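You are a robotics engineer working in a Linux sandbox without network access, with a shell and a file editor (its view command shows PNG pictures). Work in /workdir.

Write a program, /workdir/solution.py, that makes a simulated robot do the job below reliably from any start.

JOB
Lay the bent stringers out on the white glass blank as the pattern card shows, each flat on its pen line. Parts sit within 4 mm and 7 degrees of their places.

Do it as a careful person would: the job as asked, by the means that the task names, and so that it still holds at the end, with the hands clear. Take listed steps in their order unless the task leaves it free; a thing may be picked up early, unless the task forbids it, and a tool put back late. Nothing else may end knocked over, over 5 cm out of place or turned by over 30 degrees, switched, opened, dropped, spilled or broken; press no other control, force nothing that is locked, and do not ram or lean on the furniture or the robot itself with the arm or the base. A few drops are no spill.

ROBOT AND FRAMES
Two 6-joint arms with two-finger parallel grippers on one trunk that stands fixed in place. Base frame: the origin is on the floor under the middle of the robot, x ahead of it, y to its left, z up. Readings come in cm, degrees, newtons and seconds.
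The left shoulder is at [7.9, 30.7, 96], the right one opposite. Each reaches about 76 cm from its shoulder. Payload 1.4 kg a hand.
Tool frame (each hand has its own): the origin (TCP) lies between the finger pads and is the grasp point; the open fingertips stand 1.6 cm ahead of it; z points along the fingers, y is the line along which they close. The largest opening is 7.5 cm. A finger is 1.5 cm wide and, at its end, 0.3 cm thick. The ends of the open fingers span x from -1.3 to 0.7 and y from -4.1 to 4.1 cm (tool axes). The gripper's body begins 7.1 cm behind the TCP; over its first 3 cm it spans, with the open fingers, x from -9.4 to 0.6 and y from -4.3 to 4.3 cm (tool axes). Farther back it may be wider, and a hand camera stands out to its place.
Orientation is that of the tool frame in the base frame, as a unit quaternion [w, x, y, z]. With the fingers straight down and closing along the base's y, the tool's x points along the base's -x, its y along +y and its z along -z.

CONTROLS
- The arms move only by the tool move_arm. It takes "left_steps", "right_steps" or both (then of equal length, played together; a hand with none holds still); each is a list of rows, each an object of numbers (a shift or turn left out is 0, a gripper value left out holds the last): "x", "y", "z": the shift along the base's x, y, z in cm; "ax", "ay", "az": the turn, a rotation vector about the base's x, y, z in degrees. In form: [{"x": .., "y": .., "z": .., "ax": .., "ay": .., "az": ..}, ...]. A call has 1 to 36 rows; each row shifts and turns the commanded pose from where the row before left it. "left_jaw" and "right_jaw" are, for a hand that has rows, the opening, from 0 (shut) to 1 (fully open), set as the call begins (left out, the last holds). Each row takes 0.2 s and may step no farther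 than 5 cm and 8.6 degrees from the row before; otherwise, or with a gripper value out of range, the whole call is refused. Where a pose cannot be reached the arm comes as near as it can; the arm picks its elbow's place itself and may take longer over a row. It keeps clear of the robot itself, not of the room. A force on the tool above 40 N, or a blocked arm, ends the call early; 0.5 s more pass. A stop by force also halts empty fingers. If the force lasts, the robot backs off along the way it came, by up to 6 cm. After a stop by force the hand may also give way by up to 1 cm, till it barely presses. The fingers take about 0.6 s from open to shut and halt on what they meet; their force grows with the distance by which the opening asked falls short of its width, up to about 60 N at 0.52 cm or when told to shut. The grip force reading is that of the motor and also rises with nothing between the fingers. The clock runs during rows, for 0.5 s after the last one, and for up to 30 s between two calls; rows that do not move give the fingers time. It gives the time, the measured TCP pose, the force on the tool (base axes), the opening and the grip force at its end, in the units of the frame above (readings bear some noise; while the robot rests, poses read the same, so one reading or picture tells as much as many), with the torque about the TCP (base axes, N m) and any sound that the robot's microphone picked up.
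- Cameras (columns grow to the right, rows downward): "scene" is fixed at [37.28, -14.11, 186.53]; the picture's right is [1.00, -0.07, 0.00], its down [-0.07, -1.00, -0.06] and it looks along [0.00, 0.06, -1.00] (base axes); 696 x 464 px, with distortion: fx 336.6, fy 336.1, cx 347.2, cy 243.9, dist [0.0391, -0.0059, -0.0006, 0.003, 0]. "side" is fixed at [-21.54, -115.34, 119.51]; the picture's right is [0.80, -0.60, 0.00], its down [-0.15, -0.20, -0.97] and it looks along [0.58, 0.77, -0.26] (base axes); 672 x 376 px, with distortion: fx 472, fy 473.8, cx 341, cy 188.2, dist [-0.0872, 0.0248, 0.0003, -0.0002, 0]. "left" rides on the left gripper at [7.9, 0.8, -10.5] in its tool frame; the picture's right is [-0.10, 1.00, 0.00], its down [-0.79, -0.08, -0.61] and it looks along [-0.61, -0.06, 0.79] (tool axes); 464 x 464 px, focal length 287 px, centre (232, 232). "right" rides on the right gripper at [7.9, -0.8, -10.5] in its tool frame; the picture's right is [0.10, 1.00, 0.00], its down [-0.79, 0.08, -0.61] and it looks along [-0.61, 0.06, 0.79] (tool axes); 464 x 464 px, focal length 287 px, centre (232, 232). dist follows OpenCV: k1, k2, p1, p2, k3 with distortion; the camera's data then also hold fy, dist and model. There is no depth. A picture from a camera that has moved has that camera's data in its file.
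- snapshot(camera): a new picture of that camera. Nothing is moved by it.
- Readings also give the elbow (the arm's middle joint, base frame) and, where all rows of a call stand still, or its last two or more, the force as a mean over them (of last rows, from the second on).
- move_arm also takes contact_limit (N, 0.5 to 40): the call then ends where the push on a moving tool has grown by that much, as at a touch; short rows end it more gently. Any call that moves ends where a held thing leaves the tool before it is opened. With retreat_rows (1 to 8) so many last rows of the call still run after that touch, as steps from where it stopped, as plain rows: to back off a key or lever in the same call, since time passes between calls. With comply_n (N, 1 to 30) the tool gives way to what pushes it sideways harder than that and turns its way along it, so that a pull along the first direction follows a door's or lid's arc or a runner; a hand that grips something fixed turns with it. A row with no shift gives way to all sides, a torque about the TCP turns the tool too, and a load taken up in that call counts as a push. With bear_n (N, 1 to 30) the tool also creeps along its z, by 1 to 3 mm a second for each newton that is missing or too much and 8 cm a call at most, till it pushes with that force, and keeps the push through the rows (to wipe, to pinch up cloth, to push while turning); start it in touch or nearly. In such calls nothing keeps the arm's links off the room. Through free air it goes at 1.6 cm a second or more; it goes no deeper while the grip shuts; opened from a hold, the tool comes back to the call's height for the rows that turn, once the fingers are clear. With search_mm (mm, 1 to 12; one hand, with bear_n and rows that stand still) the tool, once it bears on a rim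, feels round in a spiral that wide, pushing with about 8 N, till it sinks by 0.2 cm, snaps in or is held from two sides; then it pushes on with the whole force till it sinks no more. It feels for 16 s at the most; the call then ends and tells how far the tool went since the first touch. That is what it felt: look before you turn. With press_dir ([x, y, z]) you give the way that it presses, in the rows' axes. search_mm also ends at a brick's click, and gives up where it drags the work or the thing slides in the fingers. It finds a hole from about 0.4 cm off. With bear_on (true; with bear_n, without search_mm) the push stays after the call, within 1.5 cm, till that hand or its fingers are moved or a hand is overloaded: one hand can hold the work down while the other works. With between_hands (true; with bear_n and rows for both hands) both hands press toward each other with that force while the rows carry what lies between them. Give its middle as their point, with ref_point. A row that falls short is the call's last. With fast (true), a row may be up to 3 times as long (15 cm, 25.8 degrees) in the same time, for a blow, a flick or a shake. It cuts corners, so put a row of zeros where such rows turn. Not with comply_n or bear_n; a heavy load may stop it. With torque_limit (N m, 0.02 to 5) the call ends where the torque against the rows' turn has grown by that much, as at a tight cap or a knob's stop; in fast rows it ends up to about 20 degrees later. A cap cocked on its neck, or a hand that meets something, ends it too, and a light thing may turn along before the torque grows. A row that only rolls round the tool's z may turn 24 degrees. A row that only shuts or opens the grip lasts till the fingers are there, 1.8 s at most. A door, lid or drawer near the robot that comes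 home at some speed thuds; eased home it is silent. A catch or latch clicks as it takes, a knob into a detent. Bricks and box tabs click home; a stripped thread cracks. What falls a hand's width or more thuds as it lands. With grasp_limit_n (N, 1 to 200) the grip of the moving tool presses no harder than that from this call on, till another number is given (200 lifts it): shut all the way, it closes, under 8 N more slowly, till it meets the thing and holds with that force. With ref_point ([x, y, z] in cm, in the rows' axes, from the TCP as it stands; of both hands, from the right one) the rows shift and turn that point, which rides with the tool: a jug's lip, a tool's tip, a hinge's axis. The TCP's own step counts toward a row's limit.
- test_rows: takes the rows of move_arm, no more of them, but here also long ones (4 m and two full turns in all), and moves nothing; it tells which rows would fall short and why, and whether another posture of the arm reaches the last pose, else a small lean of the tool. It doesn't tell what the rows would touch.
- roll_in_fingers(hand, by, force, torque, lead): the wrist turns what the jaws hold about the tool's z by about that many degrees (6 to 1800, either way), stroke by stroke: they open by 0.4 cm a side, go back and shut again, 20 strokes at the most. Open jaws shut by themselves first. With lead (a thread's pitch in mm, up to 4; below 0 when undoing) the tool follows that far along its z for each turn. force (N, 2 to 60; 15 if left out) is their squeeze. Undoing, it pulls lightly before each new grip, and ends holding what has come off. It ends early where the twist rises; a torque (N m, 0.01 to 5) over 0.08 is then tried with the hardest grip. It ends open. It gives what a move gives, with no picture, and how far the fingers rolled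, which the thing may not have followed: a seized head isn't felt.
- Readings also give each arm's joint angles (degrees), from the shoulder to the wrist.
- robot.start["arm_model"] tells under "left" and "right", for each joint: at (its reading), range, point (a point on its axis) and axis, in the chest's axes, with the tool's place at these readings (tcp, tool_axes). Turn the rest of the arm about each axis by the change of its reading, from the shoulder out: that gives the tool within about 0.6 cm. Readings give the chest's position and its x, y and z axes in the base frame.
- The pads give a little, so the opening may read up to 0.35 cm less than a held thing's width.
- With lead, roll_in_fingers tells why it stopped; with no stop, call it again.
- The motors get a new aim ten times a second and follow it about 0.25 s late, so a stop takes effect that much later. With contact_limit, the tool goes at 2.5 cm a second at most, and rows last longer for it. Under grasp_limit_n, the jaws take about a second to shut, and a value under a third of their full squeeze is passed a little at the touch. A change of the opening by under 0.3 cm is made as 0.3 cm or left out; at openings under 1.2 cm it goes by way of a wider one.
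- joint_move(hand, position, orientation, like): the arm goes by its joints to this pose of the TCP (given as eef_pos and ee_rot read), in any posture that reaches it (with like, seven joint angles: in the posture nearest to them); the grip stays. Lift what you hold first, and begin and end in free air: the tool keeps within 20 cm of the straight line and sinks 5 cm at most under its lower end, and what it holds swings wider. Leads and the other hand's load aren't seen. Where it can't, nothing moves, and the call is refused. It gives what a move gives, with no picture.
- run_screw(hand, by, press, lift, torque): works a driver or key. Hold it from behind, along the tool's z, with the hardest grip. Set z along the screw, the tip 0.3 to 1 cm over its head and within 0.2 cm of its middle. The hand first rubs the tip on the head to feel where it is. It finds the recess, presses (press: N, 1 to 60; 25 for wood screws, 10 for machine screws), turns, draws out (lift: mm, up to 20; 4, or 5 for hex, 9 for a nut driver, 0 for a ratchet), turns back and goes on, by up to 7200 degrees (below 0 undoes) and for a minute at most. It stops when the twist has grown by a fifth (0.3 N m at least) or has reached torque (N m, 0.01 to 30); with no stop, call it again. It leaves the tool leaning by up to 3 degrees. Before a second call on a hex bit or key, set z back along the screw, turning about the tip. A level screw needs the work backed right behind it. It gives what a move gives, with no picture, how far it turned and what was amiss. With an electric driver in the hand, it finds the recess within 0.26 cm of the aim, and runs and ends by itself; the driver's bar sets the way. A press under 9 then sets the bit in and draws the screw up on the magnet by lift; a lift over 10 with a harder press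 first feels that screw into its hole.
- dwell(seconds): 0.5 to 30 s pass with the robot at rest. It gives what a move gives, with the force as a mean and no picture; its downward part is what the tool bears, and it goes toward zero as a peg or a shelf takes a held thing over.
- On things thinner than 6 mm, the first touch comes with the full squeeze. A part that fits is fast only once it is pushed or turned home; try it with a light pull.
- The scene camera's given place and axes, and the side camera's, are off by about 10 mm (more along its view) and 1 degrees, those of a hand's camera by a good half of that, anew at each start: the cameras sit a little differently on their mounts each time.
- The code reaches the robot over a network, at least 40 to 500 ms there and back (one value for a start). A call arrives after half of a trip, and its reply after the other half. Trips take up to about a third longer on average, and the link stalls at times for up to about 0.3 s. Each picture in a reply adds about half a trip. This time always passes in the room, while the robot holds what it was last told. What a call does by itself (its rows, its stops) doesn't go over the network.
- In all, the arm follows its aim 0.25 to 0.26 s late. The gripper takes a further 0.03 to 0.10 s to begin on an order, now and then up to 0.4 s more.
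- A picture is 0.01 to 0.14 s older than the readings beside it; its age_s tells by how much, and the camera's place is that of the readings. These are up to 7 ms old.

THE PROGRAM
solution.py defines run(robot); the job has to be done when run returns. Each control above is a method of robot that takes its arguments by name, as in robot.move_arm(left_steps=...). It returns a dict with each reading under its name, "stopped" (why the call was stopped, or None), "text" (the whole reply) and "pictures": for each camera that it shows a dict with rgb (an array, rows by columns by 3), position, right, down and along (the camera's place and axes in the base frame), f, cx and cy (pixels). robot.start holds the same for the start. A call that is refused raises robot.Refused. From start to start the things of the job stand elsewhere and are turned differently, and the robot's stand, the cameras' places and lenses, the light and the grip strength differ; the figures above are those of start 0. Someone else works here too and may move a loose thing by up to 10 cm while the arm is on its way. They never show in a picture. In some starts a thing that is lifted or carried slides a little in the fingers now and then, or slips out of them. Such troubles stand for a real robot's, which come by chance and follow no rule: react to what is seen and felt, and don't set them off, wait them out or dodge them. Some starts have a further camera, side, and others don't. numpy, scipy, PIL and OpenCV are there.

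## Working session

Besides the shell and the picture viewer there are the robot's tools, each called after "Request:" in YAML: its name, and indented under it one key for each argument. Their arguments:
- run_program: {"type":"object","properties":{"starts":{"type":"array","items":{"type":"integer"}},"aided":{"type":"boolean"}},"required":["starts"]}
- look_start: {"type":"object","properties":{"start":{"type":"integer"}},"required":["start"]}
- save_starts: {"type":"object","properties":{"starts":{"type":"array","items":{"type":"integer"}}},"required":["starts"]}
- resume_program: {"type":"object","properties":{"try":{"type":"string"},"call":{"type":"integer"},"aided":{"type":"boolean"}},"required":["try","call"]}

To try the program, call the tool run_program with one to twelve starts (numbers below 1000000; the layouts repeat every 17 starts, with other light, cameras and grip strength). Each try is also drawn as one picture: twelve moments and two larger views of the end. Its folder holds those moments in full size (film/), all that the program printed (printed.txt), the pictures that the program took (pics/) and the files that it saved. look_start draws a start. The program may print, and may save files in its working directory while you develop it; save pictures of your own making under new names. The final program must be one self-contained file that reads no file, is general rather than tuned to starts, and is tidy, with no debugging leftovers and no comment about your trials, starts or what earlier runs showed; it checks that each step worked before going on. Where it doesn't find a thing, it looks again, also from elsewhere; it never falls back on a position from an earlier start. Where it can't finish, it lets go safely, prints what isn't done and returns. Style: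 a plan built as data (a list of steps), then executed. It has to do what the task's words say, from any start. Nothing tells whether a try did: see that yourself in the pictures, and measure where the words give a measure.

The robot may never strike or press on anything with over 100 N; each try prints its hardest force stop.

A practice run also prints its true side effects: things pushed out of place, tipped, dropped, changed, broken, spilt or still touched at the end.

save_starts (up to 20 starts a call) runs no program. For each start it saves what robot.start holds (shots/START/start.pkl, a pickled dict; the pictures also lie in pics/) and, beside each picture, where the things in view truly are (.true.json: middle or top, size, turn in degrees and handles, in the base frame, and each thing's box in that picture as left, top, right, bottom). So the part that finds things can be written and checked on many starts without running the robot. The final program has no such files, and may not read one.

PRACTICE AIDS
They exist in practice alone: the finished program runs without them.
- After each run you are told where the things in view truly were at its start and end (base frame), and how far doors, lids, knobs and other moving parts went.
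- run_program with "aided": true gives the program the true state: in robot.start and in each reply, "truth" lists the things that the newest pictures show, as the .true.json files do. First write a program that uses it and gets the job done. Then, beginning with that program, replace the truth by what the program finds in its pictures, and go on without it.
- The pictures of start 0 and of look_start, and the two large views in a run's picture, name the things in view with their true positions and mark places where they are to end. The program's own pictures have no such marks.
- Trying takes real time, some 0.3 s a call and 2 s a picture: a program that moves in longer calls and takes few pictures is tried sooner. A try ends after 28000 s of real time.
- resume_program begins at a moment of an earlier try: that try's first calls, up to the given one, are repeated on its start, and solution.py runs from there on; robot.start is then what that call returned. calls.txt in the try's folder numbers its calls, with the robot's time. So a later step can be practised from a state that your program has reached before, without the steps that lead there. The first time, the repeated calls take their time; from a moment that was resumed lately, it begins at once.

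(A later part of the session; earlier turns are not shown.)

```bash
cd /workdir/dev && cat build.sh && wc -l p[0-9]_*.py dbg.py && awk 'length>120 {print FILENAME": "FNR": "length}' p[0-9]_*.py | wc -l && cat p0_kin.py p1_model.py
```

```text
#!/bin/bash
# build.sh [extra files]: library -> lib.py ; library + extra -> ../solution.py
cd /workdir/dev; cat p[0-9]_*.py > lib.py; cat lib.py "$@" > ../solution.py
   174 p0_kin.py
    57 p1_model.py
   155 p2_view.py
   484 p3_world.py
   315 p4_parts.py
   203 p5_arm.py
   294 p6_grasp.py
   568 p7_job.py
    71 dbg.py
  2321 total
33
import contextlib
import itertools
import math
from collections import namedtuple
import numpy as np
import cv2
from scipy.optimize import linear_sum_assignment, linprog
from scipy.spatial import cKDTree
from scipy.spatial.transform import Rotation

def note(*a):
    pass


# ---------------------------------------------------------------- geometry


def rot(v):
    return cv2.Rodrigues(np.asarray(v, float))[0]


def rotvec(R):
    return Rotation.from_matrix(R).as_rotvec()


def rx(a):
    c, s = math.cos(a), math.sin(a)
    return np.array([[1, 0, 0], [0, c, -s], [0, s, c]])


def ry(a):
    c, s = math.cos(a), math.sin(a)
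    return np.array([[c, 0, s], [0, 1, 0], [-s, 0, c]])


def rz(a):
    c, s = math.cos(a), math.sin(a)
    return np.array([[c, -s, 0], [s, c, 0], [0, 0, 1]])


def pose(R=None, p=(0, 0, 0)):
    T = np.eye(4)
    if R is not None:
        T[:3, :3] = R
    T[:3, 3] = p
    return T


def inv(T):
    return np.linalg.inv(T)


def apply(T, P):
    """Points carried by a pose, or by each of many poses."""
    shift = T[:3, 3] if T.ndim == 2 else T[:, None, :3, 3]
    return np.asarray(P, float) @ T[..., :3, :3].swapaxes(-1, -2) + shift


def shifted(T, d):
    T = T.copy()
    T[..., :3, 3] += d
    return T


def raised(T, height):
    return shifted(T, np.multiply.outer(height, (0, 0, 1.0)))


def twist(x):
    """The pose for a rotation vector and a shift."""
    return pose(rot(x[:3]), x[3:6])


def poses_of(R, p):
    T = np.tile(np.eye(4), (len(R), 1, 1))
    T[:, :3, :3], T[:, :3, 3] = R, p
    return T


def between(a, b, t):
    """The pose at the share t of the straight way from a to b."""
    return pose(rot(t * rotvec(b[:3, :3] @ a[:3, :3].T)) @ a[:3, :3], (1 - t) * a[:3, 3] + t * b[:3, 3])


def gap(a, b):
    """How far two poses lie apart, in cm and in degrees."""
    return np.linalg.norm(a[:3, 3] - b[:3, 3]), math.degrees(np.linalg.norm(rotvec(b[:3, :3] @ a[:3, :3].T)))


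def adjoint(T):
    """Carries a small turn and shift from the frame T to the world's origin."""
    R = T[:3, :3]
    return np.block([[R, np.zeros((3, 3))], [np.cross(T[:3, 3], R.T).T, R]])


def unit(v):
    return np.asarray(v, float) / (np.linalg.norm(v) + 1e-12)


def units(V):
    return V / (np.linalg.norm(V, axis=-1, keepdims=True) + 1e-12)


def wrap(a):
    return (a + np.pi) % (2 * np.pi) - np.pi


# -------------------------------------------------------------- kinematics

DOWN = np.diag([-1.0, 1.0, -1.0])
SIDE = {"left": 1, "right": -1}
UPPER, FORE, FORE_UP, WRIST, HAND, CRANK = 26.4, 24.5, 6.0, 7.4, 16.63, 4.4
BEAM = np.array([[-20.0, -42.0, 78.0], [16.2, 42.0, 85.0]])
SHOULDER, SHOULDER_RADIUS = np.array([[6.0, 30.0, 85.0], [6.0, 30.0, 101.0]]), 5.0
LIMITS = {hand: np.radians([yaw, (-88, 118), (-88, 85), (-178, -2), (-88, 88), (-118, 118)])
          for hand, yaw in (("left", (-173, 148)), ("right", (-148, 173)))}


def links(hand, a):
    """Points on the six joint axes, the axes, and the tool's pose."""
    p0 = np.array([6.0, 30.0 * SIDE[hand], 96.0])
    R0 = rz(a[0])
    p1 = p0 + 2.0 * R0[:, 0]
    p2 = p1 + UPPER * (R0 @ ry(a[1]))[:, 2]
    p3 = p2 + R0 @ ry(a[1] + a[2]) @ (FORE, 0, FORE_UP)
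    R3 = R0 @ ry(a[1] + a[2] + a[3])
    p4 = p3 - WRIST * R3[:, 2]
    R5 = R3 @ rx(a[4]) @ rz(a[5])
    tool = pose(R5 @ DOWN, p4 + R5 @ (-CRANK, 0, -HAND))
    return (np.array([p0, p1, p2, p3, p4, p4]),
            np.array([R0[:, 2], R0[:, 1], R0[:, 1], R0[:, 1], R3[:, 0], R5[:, 2]]), tool)


def fk(hand, a):
    return links(hand, a)[2]


def ik(hand, T):
    """Joint angles for one or many tool poses, and how far (radians) they stay from the nearest limit."""
    R5 = T[..., :3, :3] @ DOWN
    x, y, z = (T[..., :3, 3] + R5 @ (CRANK, 0, HAND) - (6.0, 30.0 * SIDE[hand], 96.0)).T
    yaw = np.arctan2(y, x)
    across = np.cos(yaw) * R5[..., 1, :].T - np.sin(yaw) * R5[..., 0, :].T
    side, roll = -np.arcsin(np.clip(across[2], -1, 1)), np.arctan2(across[0], across[1])
    pitch = np.arctan2(np.cos(yaw) * R5[..., 0, 2] + np.sin(yaw) * R5[..., 1, 2], R5[..., 2, 2])
    r, z = np.hypot(x, y) - 2.0 + WRIST * np.sin(pitch), z + WRIST * np.cos(pitch)
    fore = math.hypot(FORE, FORE_UP)
    beyond = np.hypot(r, z) - (UPPER + fore - 0.001)
    d = np.maximum(np.hypot(r, z) - np.maximum(beyond, 0), 3.0)
    shoulder = np.arctan2(r, z) - np.arccos((UPPER ** 2 + d * d - fore ** 2) / (2 * UPPER * d))
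    slope = np.arctan2(z - UPPER * np.cos(shoulder), r - UPPER * np.sin(shoulder))
    elbow = math.atan2(FORE_UP, FORE) - slope - shoulder
    a = np.array([yaw, shoulder, elbow, pitch - shoulder - elbow, side, roll]).T
    low, high = LIMITS[hand].T
    return a, np.minimum(np.minimum(a - low, high - a).min(-1), -0.08 * beyond)


def gravity_torques(hand, a):
    """The torque (N m) that the arm's own weight puts on each joint."""
    points, axes, tool = links(hand, a)
    places = np.array([(points[1] + points[2]) / 2, (points[2] + points[3]) / 2, (points[3] + points[4]) / 2,
                       apply(tool, (-CRANK, 0, -15)), apply(tool, (-3.5, 0, -9))])
    arms = places[None] - points[:, None]
    turning = arms[..., 0] * axes[:, 1:2] - arms[..., 1] * axes[:, 0:1]
    return np.triu(turning * (1.47, 0.98, 0.47, 0.4, 0.7), -1).sum(1) * 0.0981


ZEROED = {hand: np.radians([-2.4 * s, 28.2, 3.6, -33.3, -5 * s, -3.3 * s]) for hand, s in SIDE.items()}
ZEROED_LOAD = {hand: gravity_torques(hand, a) for hand, a in ZEROED.items()}


def added_load(hand, a):
    """The joints' load beyond that of the posture in which the arm reads its tool's place truly."""
    return gravity_torques(hand, a) - ZEROED_LOAD[hand]


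# ------------------------------------------------- the things of the job

TABLE, TABLE_FRONT, TABLE_BACK, TABLE_HALF = 74.0, 18.3, 26.0, 54.5
IN_FRONT = np.array([42.0, -8.0])
ROD = 0.1
BLANK_HALF, BLANK_TOP, BLANK_THICK = 11.2, 11.15, 0.6
MAT_HALF, MAT_THICK = 13.0, 0.2
SLAB_HALF, SLAB_THICK, RIB_HEIGHT = (11.2, 10.8), 1.0, 0.7
RIBS = [[(x, 0, 0.3, 9.5) for x in (-8.5, -4.7, -0.9, 3.8, 8.6)],
        [(x, 0, 0.3, 9.5) for x in (-9.1, -6.6, -4.1)] + [(x, -4.75, 0.3, 5.25) for x in (0, 3.6)]
        + [(5.0, y, 4.0, 0.2) for y in (3.18, 3.98, 7.98, 8.78)]]
CARD_HALF, CARD_HEIGHT, CARD_LEAN = 21.0, 29.7, math.radians(15)


def flat(points, z=0.0):
    points = np.asarray(points, float)
    return np.c_[points, np.full(len(points), z)]


def rectangle(hx, hy, z=0.0, centre=(0, 0)):
    """Closed outline, anticlockwise."""
    return flat(np.array([[hx, hy], [-hx, hy], [-hx, -hy], [hx, -hy], [hx, hy]]) + centre, z)


def pen_lines():
    """The pattern of the card in the blank's frame: (kind, polyline)."""
    lines = []
    for quarter in range(4):
        turn = rz(quarter * np.pi / 2)
        for kind, c in (("black", 3.6), ("red", 6.0)):
            lines.append((kind, flat([[10.4, c], [c, c], [c, 10.4]]) @ turn.T))
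    for s in (1, -1):
        lines.append(("green", s * flat([[-1.4, 10.4], [-1.4, 5.8], [1.4, 5.8], [1.4, 10.4]])))
        lines.append(("orange", s * flat([[-2, -4], [-2, 2.2], [0.4, 2.2]])))
        lines.append(("blue", s * flat([[-10.4, 1], [-8.8, -1], [-7.2, 1], [-5.6, -1], [-4, 1]])))
    return lines


PATTERN = pen_lines()


def along_lines(lines, step, margin):
    """Evenly spaced points on polylines, with their directions and the number of their leg."""
    points, ways, legs = [], [], []
    for line in lines:
        for a, b in zip(line, line[1:]):
            length = np.linalg.norm(b - a)
            t = np.linspace(margin, length - margin, max(2, round((length - 2 * margin) / step) + 1))
            points.append(a + t[:, None] * unit(b - a))
            ways.append(np.tile(unit(b - a), (len(t), 1)))
            legs.append(np.full(len(t), len(legs)))
    return np.vstack(points), np.vstack(ways), np.concatenate(legs)


PEN = along_lines([line for _, line in PATTERN], 0.5, 0.35)[:2]
```

```bash
cd /workdir/dev && cat p2_view.py p3_world.py
```

```text
# ---------------------------------------------------------------- pictures


class View:
    """A picture with its camera; T is the camera's pose in the world."""

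    def __init__(self, picture):
        self.rgb = np.ascontiguousarray(picture["rgb"])
        axes = np.array([picture["right"], picture["down"], picture["along"]], float).T
        u, _, v = np.linalg.svd(axes)
        self.T = pose(u @ v, picture["position"])
        self.f = np.array([picture["f"], picture.get("fy", picture["f"])])
        self.centre = np.array([picture["cx"], picture["cy"]]) - 0.5
        self.dist = picture.get("dist")
        grey = self.rgb.astype(np.float32).mean(2)
        self.log = np.log(cv2.GaussianBlur(grey, (0, 0), 0.6) + 8)
        self.hidden = np.zeros(grey.shape, np.uint8)

    def project(self, P, T=None):
        T = self.T if T is None else T
        Q = (np.asarray(P) - T[:3, 3]) @ T[:3, :3]
        xy = Q[..., :2] / np.maximum(Q[..., 2:], 0.5)
        if self.dist is not None:
            k1, k2, p1, p2, k3 = self.dist
            x, y = np.clip(xy[..., 0], -1.6, 1.6), np.clip(xy[..., 1], -1.6, 1.6)
            r = x * x + y * y
            g = 1 + r * (k1 + r * (k2 + r * k3))
            xy = np.stack([x * g + 2 * p1 * x * y + p2 * (r + 2 * x * x),
                           y * g + p1 * (r + 2 * y * y) + 2 * p2 * x * y], -1)
        return xy * self.f + self.centre

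    def rays(self):
        """The way that each pixel of a hand camera looks."""
        u, v = np.meshgrid(*((np.arange(n) - c) / f for n, c, f in zip(self.log.shape[::-1], self.centre, self.f)))
        return np.dstack([u, v, np.ones_like(u)]) @ self.T[:3, :3].T

    def draw(self, mask, line, width):
        """Marks where a polyline shows."""
        if ((line - self.T[:3, 3]) @ self.T[:3, 2]).min() > 3:
            cv2.polylines(mask, [np.round(self.project(line)).astype(np.int32)], False, 1, max(width, 2))


def disc(radius):
    return cv2.getStructuringElement(cv2.MORPH_ELLIPSE, (2 * radius + 1,) * 2)


def blur(image, sigma):
    return cv2.GaussianBlur(image, (0, 0), sigma)


def sample(image, uv, outside=np.nan, nearest=False):
    """The image's values at pixel places of any shape (..., 2)."""
    places = uv.reshape(-1, 2).astype(np.float32)
    count = len(places)
    places = np.vstack([places, np.zeros((-count % 1024 + 1024, 2), np.float32)]).reshape(-1, 1024, 2)
    values = cv2.remap(image, places, None, cv2.INTER_NEAREST if nearest else cv2.INTER_LINEAR,
                       borderMode=cv2.BORDER_CONSTANT, borderValue=(float(outside),) * 4)
    return values.reshape((-1,) + image.shape[2:])[:count].reshape(uv.shape[:-1] + image.shape[2:])


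def find_squares(views, middle=IN_FRONT, reach=72.0, count=8):
    """Bright squares of the blank's size on a dark ground: (score, x, y, turn), best first."""
    scale, half = 3, 11.1
    g = np.arange(-reach, reach, 1 / scale)
    grid = np.stack(np.meshgrid(g, g, indexing="ij"), -1)
    h, n = round(half * scale), round(2 * half * scale) - 4
    found = []
    for turn in np.radians(np.arange(-45, 45, 2.5)):
        P = grid @ rz(turn)[:2, :2].T + middle
        P = np.dstack([P, np.full(P.shape[:2], TABLE + 0.9)])
        steps = np.zeros((4,) + P.shape[:2], np.float32)
        for view in views:
            uv = view.project(P)
            top = sample(view.log, uv)
            top[sample(view.hidden, uv, 1, True) > 0] = np.nan
            for k, (axis, s) in enumerate(((0, 1), (0, -1), (1, 1), (1, -1))):
                step = np.roll(top, 2 * s, axis) - np.roll(top, -2 * s, axis)
                steps[k] = np.fmax(steps[k], np.clip((step - 0.2) / 0.5, 0, 1))
        score = sum(np.roll(cv2.blur(steps[k], (n, 1) if axis == 0 else (1, n)), -s * h, axis)
                    for k, (axis, s) in enumerate(((0, 1), (0, -1), (1, 1), (1, -1)))) / 4
        score = cv2.blur(score, (3, 3))
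        peaks = np.argwhere((score >= cv2.dilate(score, np.ones((21, 21), np.uint8))) & (score > 0.3))
        found += [(float(score[i, j]), P[i, j, 0], P[i, j, 1], turn) for i, j in peaks]
    best = []
    for square in sorted(found, reverse=True):
        if len(best) < count and all(math.dist(square[1:3], b[1:3]) > 17 for b in best):
            best.append(square)
    return best


def find_layout(views):
    """The left slab, the blank and the right slab as (x, y, turn), or None."""
    best = None
    for trio in itertools.combinations(sorted(find_squares(views), key=lambda s: -s[2]), 3):
        if all(19 < a[2] - b[2] < 46 and abs(a[1] - b[1]) < 20 for a, b in zip(trio, trio[1:])):
            score = sum(s[0] for s in trio)
            if best is None or score > best[0]:
                best = score, [s[1:] for s in trio]
    return best[1] if best and best[0] > 1.6 else None


class Across:
    """Cuts through a picture, square to given 3D lines, in steps of half a pixel."""

    def __init__(self, view, P, ways, reach, T=None, spread=2):
        self.view = view
        self.uv = view.project(P, T)
        along = units(view.project(P + 0.05 * ways, T) - self.uv)
        self.normal = np.c_[-along[:, 1], along[:, 0]]
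        self.offsets = np.arange(-2 * reach, 2 * reach + 1) / 2
        self.line = self.uv[:, None] + self.normal[:, None] * self.offsets[:, None]
        self.places = self.line[:, :, None] + along[:, None, None] * np.arange(-spread, spread + 1)[:, None]

    def sums(self, image, blind):
        """Running sums of the image and of its blind pixels along each cut."""
        values = sample(image, self.places, 0).mean(2)
        unseen = sample(blind, self.line, 1, True) > 0
        return [np.cumsum(np.pad(v, ((0, 0), (1, 0))), 1, dtype=np.float32) for v in (values, unseen)]

    def window(self, sums, first, last):
        """The mean from first to last (in steps, for each cut) round every place; nan where blind."""
        k = np.arange(len(self.offsets))
        low, high = k + np.reshape(first, (-1, 1)), k + np.reshape(last, (-1, 1)) + 1
        outside = (low < 0) | (high > len(k))
        rows = np.arange(len(self.uv))[:, None]
        total, unseen = (s[rows, np.clip(high, 0, len(k))] - s[rows, np.clip(low, 0, len(k))] for s in sums)
        return np.where(outside | (unseen > 0), np.nan, total / (high - low))

    def band(self, sums, width):
        """How far a band of that width (pixels) stands out above both its sides, and above their mean."""
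        h = np.clip(np.round(width - 0.5), 1, 24).astype(int)
        middle = self.window(sums, -h, h)
        left, right = self.window(sums, -h - 5, -h - 3), self.window(sums, h + 3, h + 5)
        return middle - np.maximum(left, right), middle - (left + right) / 2

    def peaks(self, response, allowed, reach):
        """For each cut the offset and height of the best peak within reach; height 0 where there is none."""
        r = np.nan_to_num(response, nan=np.inf)
        peak = np.zeros(r.shape, bool)
        peak[:, 1:-1] = (r[:, 1:-1] >= r[:, :-2]) & (r[:, 1:-1] > r[:, 2:]) & np.isfinite(r[:, 1:-1])
        near = np.abs(self.offsets) / np.reshape(reach, (-1, 1))
        merit = np.where(peak & allowed & (near <= 1), response * (1 - 0.4 * near), 0)
        rows, j = np.arange(len(r)), np.clip(merit.argmax(1), 1, r.shape[1] - 2)
        a, b, c = (np.where(merit[rows, j] > 0, response[rows, j + d], 0) for d in (-1, 0, 1))
        return self.offsets[j] + 0.25 * (a - c) / np.minimum(a - 2 * b + c, -1e-9), b


def pixel_jacobian(view, T, P, normal):
    """How far points move along their picture normals for a small turn and shift about the world's origin."""
    Q = (P - T[:3, 3]) @ T[:3, :3]
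    n = normal * view.f / Q[:, 2:]
    g = np.c_[n, -(n * Q[:, :2]).sum(1) / Q[:, 2]] @ T[:3, :3].T
    return np.c_[np.cross(P, g), g]


# ------------------------------------ where the cameras and large things are

JAW, TIP = 7.5, 1.58
FINGER = np.array([(TIP, -0.55, 0.55, 0.27), (-0.7, -2.1, 0.8, 0.5), (-3.0, -3.8, 1.0, 1.1), (-6.6, -6.4, 1.4, 2.0)])
PLANAR = [2, 3, 4]
MOVABLE = ("blank", "left", "right")
# What is allowed for in turn to make a view fit: a shift (cm) of the things that don't, and a factor on the joints' play.
TRIALS = [(0, 1), (0, 3), (0.4, 1), (1.5, 1), (0, 7)]
Fix = namedtuple("Fix", "count due fit x P own seen slack")


def finger_outline(side, opening):
    """Convex pieces of one finger in the tool frame."""
    rings = [[(x, side * (opening / 2 + y), z) for x in (back, front) for y in (0, thick)]
             for z, back, front, thick in FINGER]
    return [np.array(a + b) for a, b in zip(rings, rings[1:])]


def fill_hull(mask, uv):
    hull = cv2.convexHull(np.round(np.clip(uv, -2000, 2000) * 8).astype(np.int32))
    cv2.fillConvexPoly(mask, hull, 1, shift=3)


def behind_beam(view):
    """The pixels of a hand camera that show the robot's beam."""
    rays = view.rays()
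    ends = (BEAM + [[-0.4], [0.4]] - view.T[:3, 3])[:, None, None] / np.where(abs(rays) < 1e-9, 1e-9, rays)
    return ends.max(0).min(-1) > np.maximum(ends.min(0).max(-1), 0)


def astray(fit, due, least=30, share=0.55):
    """Whether at least so many points of a thing's outline and marks should show, and less than a share does."""
    return due.sum() >= least and fit.sum() < share * due.sum()


class Thing:
    """A large thing with straight edges that the cameras find their bearings by."""

    def __init__(self, T, free, spread, outline, contrast):
        self.base, self.free, self.spread, self.rim = T, free, np.array(spread, float), outline
        self.outline, self.contrast = along_lines([outline], 0.8, 0.6)[:2], contrast
        self.pen, self.ribs, self.index, self.facing = None, [], None, np.array([0, 0, 1.0])

    def marks(self, eye):
        """What shows from an eye in the thing's frame: (points, ways, band's span or None, contrast, weight)."""
        def plain(P, steepness):
            far = np.linalg.norm(eye - P, axis=1)
            return (eye[2] > steepness * far) & (far < 42)

        def faces_eye(P, ways):
            return ((eye - P) * np.cross(ways, self.facing)).sum(1)

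        side_shows = faces_eye(*self.outline) > 0
        sharp = [a[~side_shows & (not self.ribs or plain(self.outline[0], 0.33))] for a in self.outline]
        if self.pen is not None:
            some = plain(self.pen[0], 0.4)
            return [(*sharp, None, self.contrast, 0.35), (*(a[some] for a in self.pen), np.zeros(3), 0.03, 1.0)]
        if self.ribs:
            outlines = [rectangle(hx, hy, RIB_HEIGHT / 2, (x, y)) for x, y, hx, hy in self.ribs]
            P, ways, _ = along_lines(outlines, 0.9, 0.25)
            some = (faces_eye(P, ways) > 1.0) & plain(P, 0.42)
            return [(*sharp, None, self.contrast, 0.5), (P[some], ways[some], np.array([0, 0, RIB_HEIGHT]), 0.12, 0.7)]
        return [(*self.outline, None, self.contrast, 0.3 - 0.15 * side_shows)]


class World:
    """A Kalman filter over both arms' joint errors, their cameras' mounts and the large things' poses."""

    ARM_SPREAD = np.r_[np.radians([0.55, 0.6, 0.8, 3, 1.6, 2.5]), 0, 0.0006, 0.0005, 0.007, 0.006, 0,
                       [0.01] * 3, 0.45, 0.45, 0.7, [0.12] * 3] + 1e-6
    SAG = np.array([0, 0.0013, 0.0002, 0.0065, 0.0045, 0])
    PLAY = np.radians([0.08, 0.08, 0.1, 0.15, 0.2, 0.2])

    def __init__(self, mounts):
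        self.nominal = mounts
        self.things = {}
        self.arm = {"left": np.arange(21), "right": 21 + np.arange(21)}
        self.tips = {}
        self.spread = np.r_[self.ARM_SPREAD, self.ARM_SPREAD]
        self.x, self.P = np.zeros(42), np.diag(self.spread ** 2)

    def put(self, name, thing):
        """Adds a thing, or forgets all that was known of its pose."""
        if name in self.things:
            thing.index = self.things[name].index
        else:
            thing.index = len(self.x) + np.arange(len(thing.free))
            self.x, self.P, self.spread = (np.pad(a, (0, len(thing.free))) for a in (self.x, self.P, self.spread))
        self.x[thing.index], self.P[thing.index], self.P[:, thing.index] = 0, 0, 0
        self.P[thing.index, thing.index], self.spread[thing.index] = thing.spread ** 2, thing.spread
        self.things[name] = thing

    def pose(self, name, x=None):
        thing, change = self.things[name], np.zeros(6)
        change[thing.free] = (self.x if x is None else x)[thing.index]
        return thing.base @ twist(change)

    def middle(self):
        return (self.pose("left")[:2, 3] + self.pose("right")[:2, 3]) / 2

    def card(self):
        """The card's pose; until it has been seen, the nearest that it could have."""
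        if "card" in self.things:
            return self.pose("card")
        return planar(*(self.middle() + (14, 0) if self.things else (48, -8)), 0, TABLE)

    def mount(self, hand, x=None):
        return self.nominal[hand] @ twist((self.x if x is None else x)[self.arm[hand][12:18]])

    def errors(self, hand, a, x=None):
        """By how much the joints truly differ from their readings a, and the shift that the arm's zeroing adds."""
        e = (self.x if x is None else x)[self.arm[hand]]
        shift = fk(hand, ZEROED[hand])[:3, 3] - fk(hand, ZEROED[hand] + e[:6])[:3, 3] + e[18:]
        return e[:6] + (self.SAG + e[6:12]) * added_load(hand, a), shift

    def tool(self, hand, a, x=None):
        """The true pose of the tool at the joint readings a."""
        turns, shift = self.errors(hand, a, x)
        return shifted(fk(hand, a + turns), shift)

    def reading_for(self, hand, T):
        """The pose that the arm reads when its tool is truly at T."""
        turns, shift = self.errors(hand, ik(hand, T)[0])
        a = ik(hand, shifted(T, -shift))[0]
        return fk(hand, a - self.errors(hand, a - turns)[0])

    def camera_model(self, view, x):
        """The camera's pose by the joints, its change with the state, and the spread that play adds."""
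        points, axes, _ = links(view.hand, view.joints)
        T = self.tool(view.hand, view.joints, x) @ self.mount(view.hand, x)
        joints = np.vstack([axes.T, np.cross(points, axes).T])
        points, axes, tool = links(view.hand, ZEROED[view.hand])
        zeroing = np.vstack([np.zeros((3, 6)), np.cross(axes, tool[:3, 3] - points).T])
        A = np.zeros((6, len(x)))
        A[:, self.arm[view.hand]] = np.hstack([joints - zeroing, joints * added_load(view.hand, view.joints),
                                               adjoint(T), np.eye(6)[:, 3:]])
        play = np.hstack([joints * self.PLAY * view.slack, adjoint(T) * np.r_[[0.0005] * 3, [0.03] * 3]])
        back = np.linalg.inv(adjoint(T))
        return T, A, back @ play @ play.T @ back.T

    def hide_robot(self, view, margin):
        """Gives a view the pose that the joints tell of, and masks what it shows of the hand and the beam."""
        view.T, mount = self.camera_model(view, self.x)[0], self.mount(view.hand)
        mask = behind_beam(view).astype(np.uint8)
        for side in (1, -1):
            for piece in finger_outline(side, view.opening):
< truncated lines 304-332 >
...ormal))
            if span is None:
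                depth = np.clip(reach / 2, 3, 20).astype(int)
                cut = Across(view, P, ways, int(reach.max() + depth.max() / 2) + 2, T)
                sums = cut.sums(view.log, view.blind)
                response = cut.window(sums, -3, -1) - cut.window(sums, 1, 3)
                least = np.minimum(response, cut.window(sums, -depth, -1) - cut.window(sums, 1, depth))
                weight = weight * np.minimum(1, 5 / depth)
            else:
                width = abs(((view.project(P + span / 2, T) - view.project(P - span / 2, T)) * normal).sum(1))
                cut = Across(view, P, ways, int(min(reach.max(), 12) + width.max() / 2) + 5, T)
                least, response = cut.band(cut.sums(-view.log, view.blind), width)
                least[reach > 12] = 0
                weight = weight * np.minimum(1, 3 / (width + 0.1))
            offset, height = cut.peaks(response, least > contrast, reach)
            ok = height > 0
            sort = np.full(len(P), int(span is not None))
            due[sort[0]] += (ok | np.isfinite(least[:, abs(cut.offsets) < 1]).all(1)).sum()
            found.append(np.c_[local, cut.uv + cut.normal * offset[:, None], cut.normal, weight, reach, sort][ok])
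        return (np.vstack(found) if found else np.zeros((0, 10))), due

    def equations(self, view, x, own, seen, narrowing, scale=0.6):
        """The normal equations of one view over the state and the view's own small error."""
        n = len(x)
        T, A, play = self.camera_model(view, x)
        T = T @ twist(own)
        H, g, fit = np.zeros((n + 6, n + 6)), np.zeros(n + 6), {}
        H[n:, n:] = np.linalg.inv(play)
        g[n:] = H[n:, n:] @ own
        for name, (E, due) in seen.items():
            P = apply(self.pose(name, x), E[:, :3])
            r = ((view.project(P, T) - E[:, 3:5]) * E[:, 5:7]).sum(1)
            w = E[:, 7] ** 2 / (1 + (r / np.maximum(E[:, 8] / narrowing, scale)) ** 2) ** 2
            J, G = pixel_jacobian(view, T, P, E[:, 5:7]), self.relative(name, x, T, A)
            H += G.T @ (J.T @ (J * w[:, None])) @ G
            g += G.T @ (J.T @ (w * r))
            near = abs(r) < np.maximum(1.2, 0.1 * view.f[0] / np.linalg.norm(P - T[:3, 3], axis=1))
            fit[name] = np.bincount(E[near, 9].astype(int), minlength=2), due
        return H, g, fit

    def relative(self, name, x, T, A):
        """How a thing moves against the camera when the state and the view's own error change."""
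        G = -np.hstack([A, adjoint(T)])
        G[:, self.things[name].index] += adjoint(self.pose(name, x))[:, self.things[name].free]
        return G

    def settle(self, view, x, own, seen, narrowings):
        """Solves for the state and the view's own error from the edges seen."""
        n = len(x)
        prior = np.pad(np.linalg.inv(self.P), (0, 6))
        for narrowing in narrowings:
            H, g, fit = self.equations(view, x, own, seen, narrowing)
            step = np.linalg.solve(H + prior, -g - prior[:, :n] @ (x - self.x))
            x, own = x + step[:n], own + step[n:]
        return x, own, np.linalg.inv(H + prior), fit

    def follow(self, view):
        """Seeks the edges ever more narrowly, as the view's pose gets surer."""
        x, own, spread, _ = self.settle(view, self.x, np.zeros(6), {}, (1,))
        for _ in range(8):
            T, A, _ = self.camera_model(view, x)
            T, seen = T @ twist(own), {}
            for name in self.things:
                G = self.relative(name, x, T, A)
                C = G @ spread @ G.T
                seen[name] = self.edges(view, name, T, self.pose(name, x),
                                        lambda J: np.clip(2.5 * np.sqrt(((J @ C) * J).sum(1)), 2.5, 60))
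            x, own, settled, _ = self.settle(view, x, own, seen, (2, 4, 6))
            if all(len(E) == 0 or np.percentile(E[:, 8], 75) < 3 for E, _ in seen.values()):
                break
            spread = 0.2 * spread + settled
        x, own, settled, fit = self.settle(view, x, own, seen, (6,))
        return Fix(*np.sum(list(fit.values()), (0, 2)), fit, x, settled[:-6, :-6], own, seen, view.slack)

    def locate(self, view, trials, rods=()):
        """Sets the view's true pose from the edges that no rod hides, allowing for more mishaps till they fit."""
        self.hide_robot(view, 3 if view.hand in self.tips else 22)
        view.blind = view.hidden.copy()
        for line in rods:
            view.draw(view.blind, line, round(0.7 * view.f[0] / np.linalg.norm(line.mean(0) - view.T[:3, 3])))
        before, doubted, best = self.P, MOVABLE, None
        for doubt, view.slack in trials:
            if doubt and not doubted:
                continue
            self.P = before.copy()
            for name in MOVABLE:
                self.loosen(name, doubt if name in doubted else 0.01)
            fix = self.follow(view)
            if best is None or fix.count > 1.1 * best.count + 6:
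                best = fix
            doubted = [name for name in MOVABLE if astray(*best.fit[name], 50 if name in SIDE else 20, 0.7)]
            if not doubted and best.count >= 0.8 * best.due - 6:
                break
        self.P, view.own, view.seen, view.slack = before, best.own, best.seen, best.slack
        view.T = self.camera_model(view, best.x)[0] @ twist(best.own)
        return best

    def learn(self, fix):
        self.x, self.P = fix.x, fix.P

    def move(self, name, T):
        """Takes it that a thing now lies near the pose T."""
        thing = self.things[name]
        thing.base, thing.spread = T, 0.2 * thing.spread
        self.put(name, thing)
        self.loosen(name, 1.0)

    def loosen(self, name, doubt):
        """Allows for a thing's having shifted by about so many cm."""
        thing = self.things[name]
        self.P[thing.index, thing.index] += (doubt * np.array([0.02, 0.02, 0.07, 1, 1, 0.2])[thing.free]) ** 2

    def adjust(self, views, scales=(0.6, 0.6, 0.6)):
        """Solves for the whole state anew from the views' edges and the fingertips, heeding misfits up to the scales."""
        n = len(self.x)
        for scale in scales:
            H = np.diag(self.spread ** -2.0)
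            g = H @ self.x
            for hand, (view, uv) in self.tips.items():
                T, P = self.mount(hand), np.repeat(apex_points(view.opening), 2, 0)
                normals = np.tile(np.eye(2), (2, 1))
                J = np.zeros((4, n))
                J[:, self.arm[hand][12:18]] = -pixel_jacobian(view, T, P, normals) @ adjoint(T) / 0.15
                H += J.T @ J
                g += J.T @ (view.project(P[::2], T) - uv).ravel() / 0.15
            parts = []
            for view in views:
                Hv, gv, _ = self.equations(view, self.x, view.own, view.seen, 6, scale)
                K = np.linalg.solve(Hv[n:, n:], np.c_[Hv[n:, :n], gv[n:]])
                H += Hv[:n, :n] - Hv[:n, n:] @ K[:, :n]
                g += gv[:n] - Hv[:n, n:] @ K[:, n]
                parts.append(K)
            step = np.linalg.solve(H, -g)
            self.x, self.P = self.x + step, np.linalg.inv(H)
            for view, K in zip(views, parts):
                view.own = view.own - K[:, n] - K[:, :n] @ step
        for view in views:
            view.T = self.camera_model(view, self.x)[0] @ twist(view.own)

    def measure_tips(self, views):
        """Finds both fingertips in one hand's views with open jaws, against the brightest ground there is."""
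        tips = []
        for u, v in views[0].project(apex_points(views[0].opening), self.mount(views[0].hand)).astype(int):
            crops = [view.rgb[v - 30:v + 30, u - 30:u + 30].astype(np.float32).mean(2) for view in views]
            tip = finger_apex(np.percentile(crops, 85, axis=0))
            if tip is None:
                return False
            tips.append(tip + (u - 30, v - 30))
        if not 110 < np.linalg.norm(tips[0] - tips[1]) < 205:
            return False
        self.tips[views[0].hand] = views[0], np.array(tips)
        return True

    def search(self, name, views, guesses):
        """Of several poses for a thing, the one whose outline shows best, and how well (0 to 1)."""
        local, ways = self.things[name].outline
        local, out = local[::2], np.cross(ways[::2], self.things[name].facing)
        guesses = np.array(guesses)
        P, out = apply(guesses, local), out @ guesses[:, :3, :3].transpose(0, 2, 1)
        total, count = np.zeros(P.shape[:2]), np.zeros(P.shape[:2])
        for view in views:
            inner, outer = view.project(P - 0.6 * out), view.project(P + 0.6 * out)
            step = sample(view.log, inner) - sample(view.log, outer)
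            step[(sample(view.hidden, inner, 1, True) > 0) | (sample(view.hidden, outer, 1, True) > 0)] = np.nan
            step[self.covered(name, P.reshape(-1, 3), view.T[:3, 3]).reshape(step.shape)] = np.nan
            total += np.nan_to_num(np.clip(step / self.things[name].contrast / 2, -0.3, 1))
            count += np.isfinite(step)
        scores = (total / (count + 0.5)).mean(1)
        return guesses[scores.argmax()], scores.max()


def apex_points(opening):
    """The front corners of the fingertips, as the camera sees them."""
    return np.array([[0.55, s * (opening / 2 + 0.19), 1.55] for s in (1, -1)])


def finger_apex(grey):
    """The top of the dark finger that stands up into a small picture."""
    ground, dark = np.median(grey[:12]), np.percentile(grey, 3)
    if ground < 1.6 * dark + 15:
        return None
    solid = cv2.morphologyEx((grey < (ground + dark) / 2).astype(np.uint8), cv2.MORPH_OPEN, np.ones((4, 4), np.uint8))
    count, labels = cv2.connectedComponents(solid)
    if count < 2 or not labels[-1].any():
        return None
    rows, columns = np.nonzero(labels == np.bincount(labels[-1][labels[-1] > 0]).argmax())
    v, u = rows.min(), round(columns[rows == rows.min()].mean())
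    if v < 6 or v > len(grey) - 8 or not 8 < u < grey.shape[1] - 9:
        return None
    patch = grey[v - 5:v + 5, u - 7:u + 8]
    ground = np.median(patch[:2])
    cover = np.clip((ground - patch) / (ground - dark) * 1.2 - 0.1, 0, 1)
    widths = np.maximum.accumulate(cover.sum(1))
    top = np.interp(2.0, widths + 1e-6 * np.arange(10), np.arange(10))
    weights = cover * np.clip(1.5 - abs(np.arange(10) - top - 1.0), 0, 1)[:, None]
    return np.array([u - 7 + weights.sum(0) @ np.arange(15) / weights.sum(), v - 5 + top])


def blank_at(T, spread=1.0, pen=True):
    thing = Thing(T, list(range(6)), [0.012, 0.012, 0.04 * spread, 2 * spread, 2 * spread, 0.15],
                  rectangle(BLANK_TOP, BLANK_TOP), 0.3)
    thing.pen = PEN if pen else None
    return thing


def slab_at(T, ribs=(), spread=1.0):
    thing = Thing(T, PLANAR, [0.04 * spread, 2 * spread, 2 * spread], rectangle(*SLAB_HALF), 0.3)
    thing.ribs = list(ribs)
    return thing


def mat_at(T):
    return Thing(T, PLANAR, [0.02, 0.4, 0.4], rectangle(MAT_HALF, MAT_HALF), 0.1)


def card_at(T):
    """The card's frame lies in the middle of its foot, with x away from the robot."""
    rim = np.array([[0, CARD_HALF, 9], [0, CARD_HALF, 0.1], [0, -CARD_HALF, 0.1], [0, -CARD_HALF, 9]])
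    thing = Thing(T, PLANAR, [0.02, 0.5, 0.5], rim @ ry(CARD_LEAN).T, 0.3)
    thing.facing = -ry(CARD_LEAN)[:, 0]
    return thing


def hand_view(picture, hand, opening, mount):
    view = View(picture)
    view.hand, view.opening, view.slack = hand, opening, 1.0
    view.joints = ik(hand, view.T @ inv(mount))[0]
    return view


def read_pose(reply, hand):
    q = reply[hand + "_ee_rot"]
    return pose(Rotation.from_quat([*q[1:], q[0]]).as_matrix(), reply[hand + "_eef_pos"])


def planar(x, y, turn, z):
    return pose(rz(turn), (x, y, z))


def best_marks(world, name, views, options):
    """Of several things that may lie there, the one whose marks the views bear out best."""
    def merit(thing):
        world.things[name] = thing
        counts = [world.edges(view, name, view.T, thing.base, lambda J: np.full(len(J), 2.5)) for view in views]
        return sum(len(E) - 0.3 * due.sum() for E, due in counts)

    before = world.things[name]
    best = max(options, key=merit)
    world.things[name] = before
    return best


def heading(T):
    return math.atan2(T[1, 0], T[0, 0])


def refine_search(world, name, views, T, reach, turns=(-5, -2.5, 0, 2.5, 5)):
    """Searches for a thing round the pose T, first coarsely and then finely: (pose, score)."""
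    for step in (1.0, 0.25):
        guesses = [pose(rz(math.radians(t)) @ T[:3, :3], T[:3, 3] + (dx, dy, 0)) for t in turns
                   for dx in np.arange(-reach[0], reach[0] + 0.01, step)
                   for dy in np.arange(-reach[1], reach[1] + 0.01, step)]
        T, score = world.search(name, views, guesses)
        reach, turns = (1, 1), (-1.5, -0.7, 0, 0.7, 1.5)
    return T, score


def build_world(world, views):
    """Turns the rough outlines into the full model: pen lines, ribs, mat and card, and both arms' errors."""
    for hand in SIDE:
        world.measure_tips([view for view in views if view.hand == hand and view.opening > 7])
    world.adjust([])
    for doubt in (1.0, 0.5, 0.15):
        world.P = np.diag((doubt * world.spread) ** 2)
        for view in views:
            world.locate(view, TRIALS[:1])
            view.own = np.zeros(6)
        world.adjust(views, (60 * doubt, 30 * doubt, 15 * doubt, 4, 2, 1))
        if doubt > 0.2:
            for name, thing in world.things.items():
                T = refine_search(world, name, views, world.pose(name), (6, 6))[0]
                thing.base = planar(*T[:2, 3], heading(T), thing.base[2, 3])
                world.put(name, thing)
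    options = {"blank": [blank_at(world.pose("blank") @ pose(rz(q * np.pi / 2)), 0.15) for q in range(2)]}
    for name in SIDE:
        options[name] = [slab_at(world.pose(name) @ pose(rz(q * np.pi / 2)), ribs, 0.15)
                         for ribs in RIBS for q in range(4)]
    for name, things in options.items():
        near = sorted(views, key=lambda view: -len(view.seen[name][0]))[:4]
        thing = best_marks(world, name, near, things)
        if name == "blank":
            thing.base = planar(*thing.base[:2, 3], heading(thing.base), TABLE + 0.85)
        world.put(name, thing)
    middle = world.middle()
    for name, make, centre, reach, z in (("mat", mat_at, middle, (8, 8), TABLE + MAT_THICK),
                                         ("card", card_at, middle + (17, 0), (7, 16), TABLE)):
        world.put(name, make(planar(*centre, 0, z)))
        T, score = refine_search(world, name, views, world.pose(name), reach)
        if score > 0.12:
            world.put(name, make(T))
        else:
            del world.things[name]
    for learn in (True, False):
        for view in views:
            fix = world.locate(view, [trial for trial in TRIALS if not trial[0]])
            if learn:
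                world.learn(fix)
        world.adjust(views)
```

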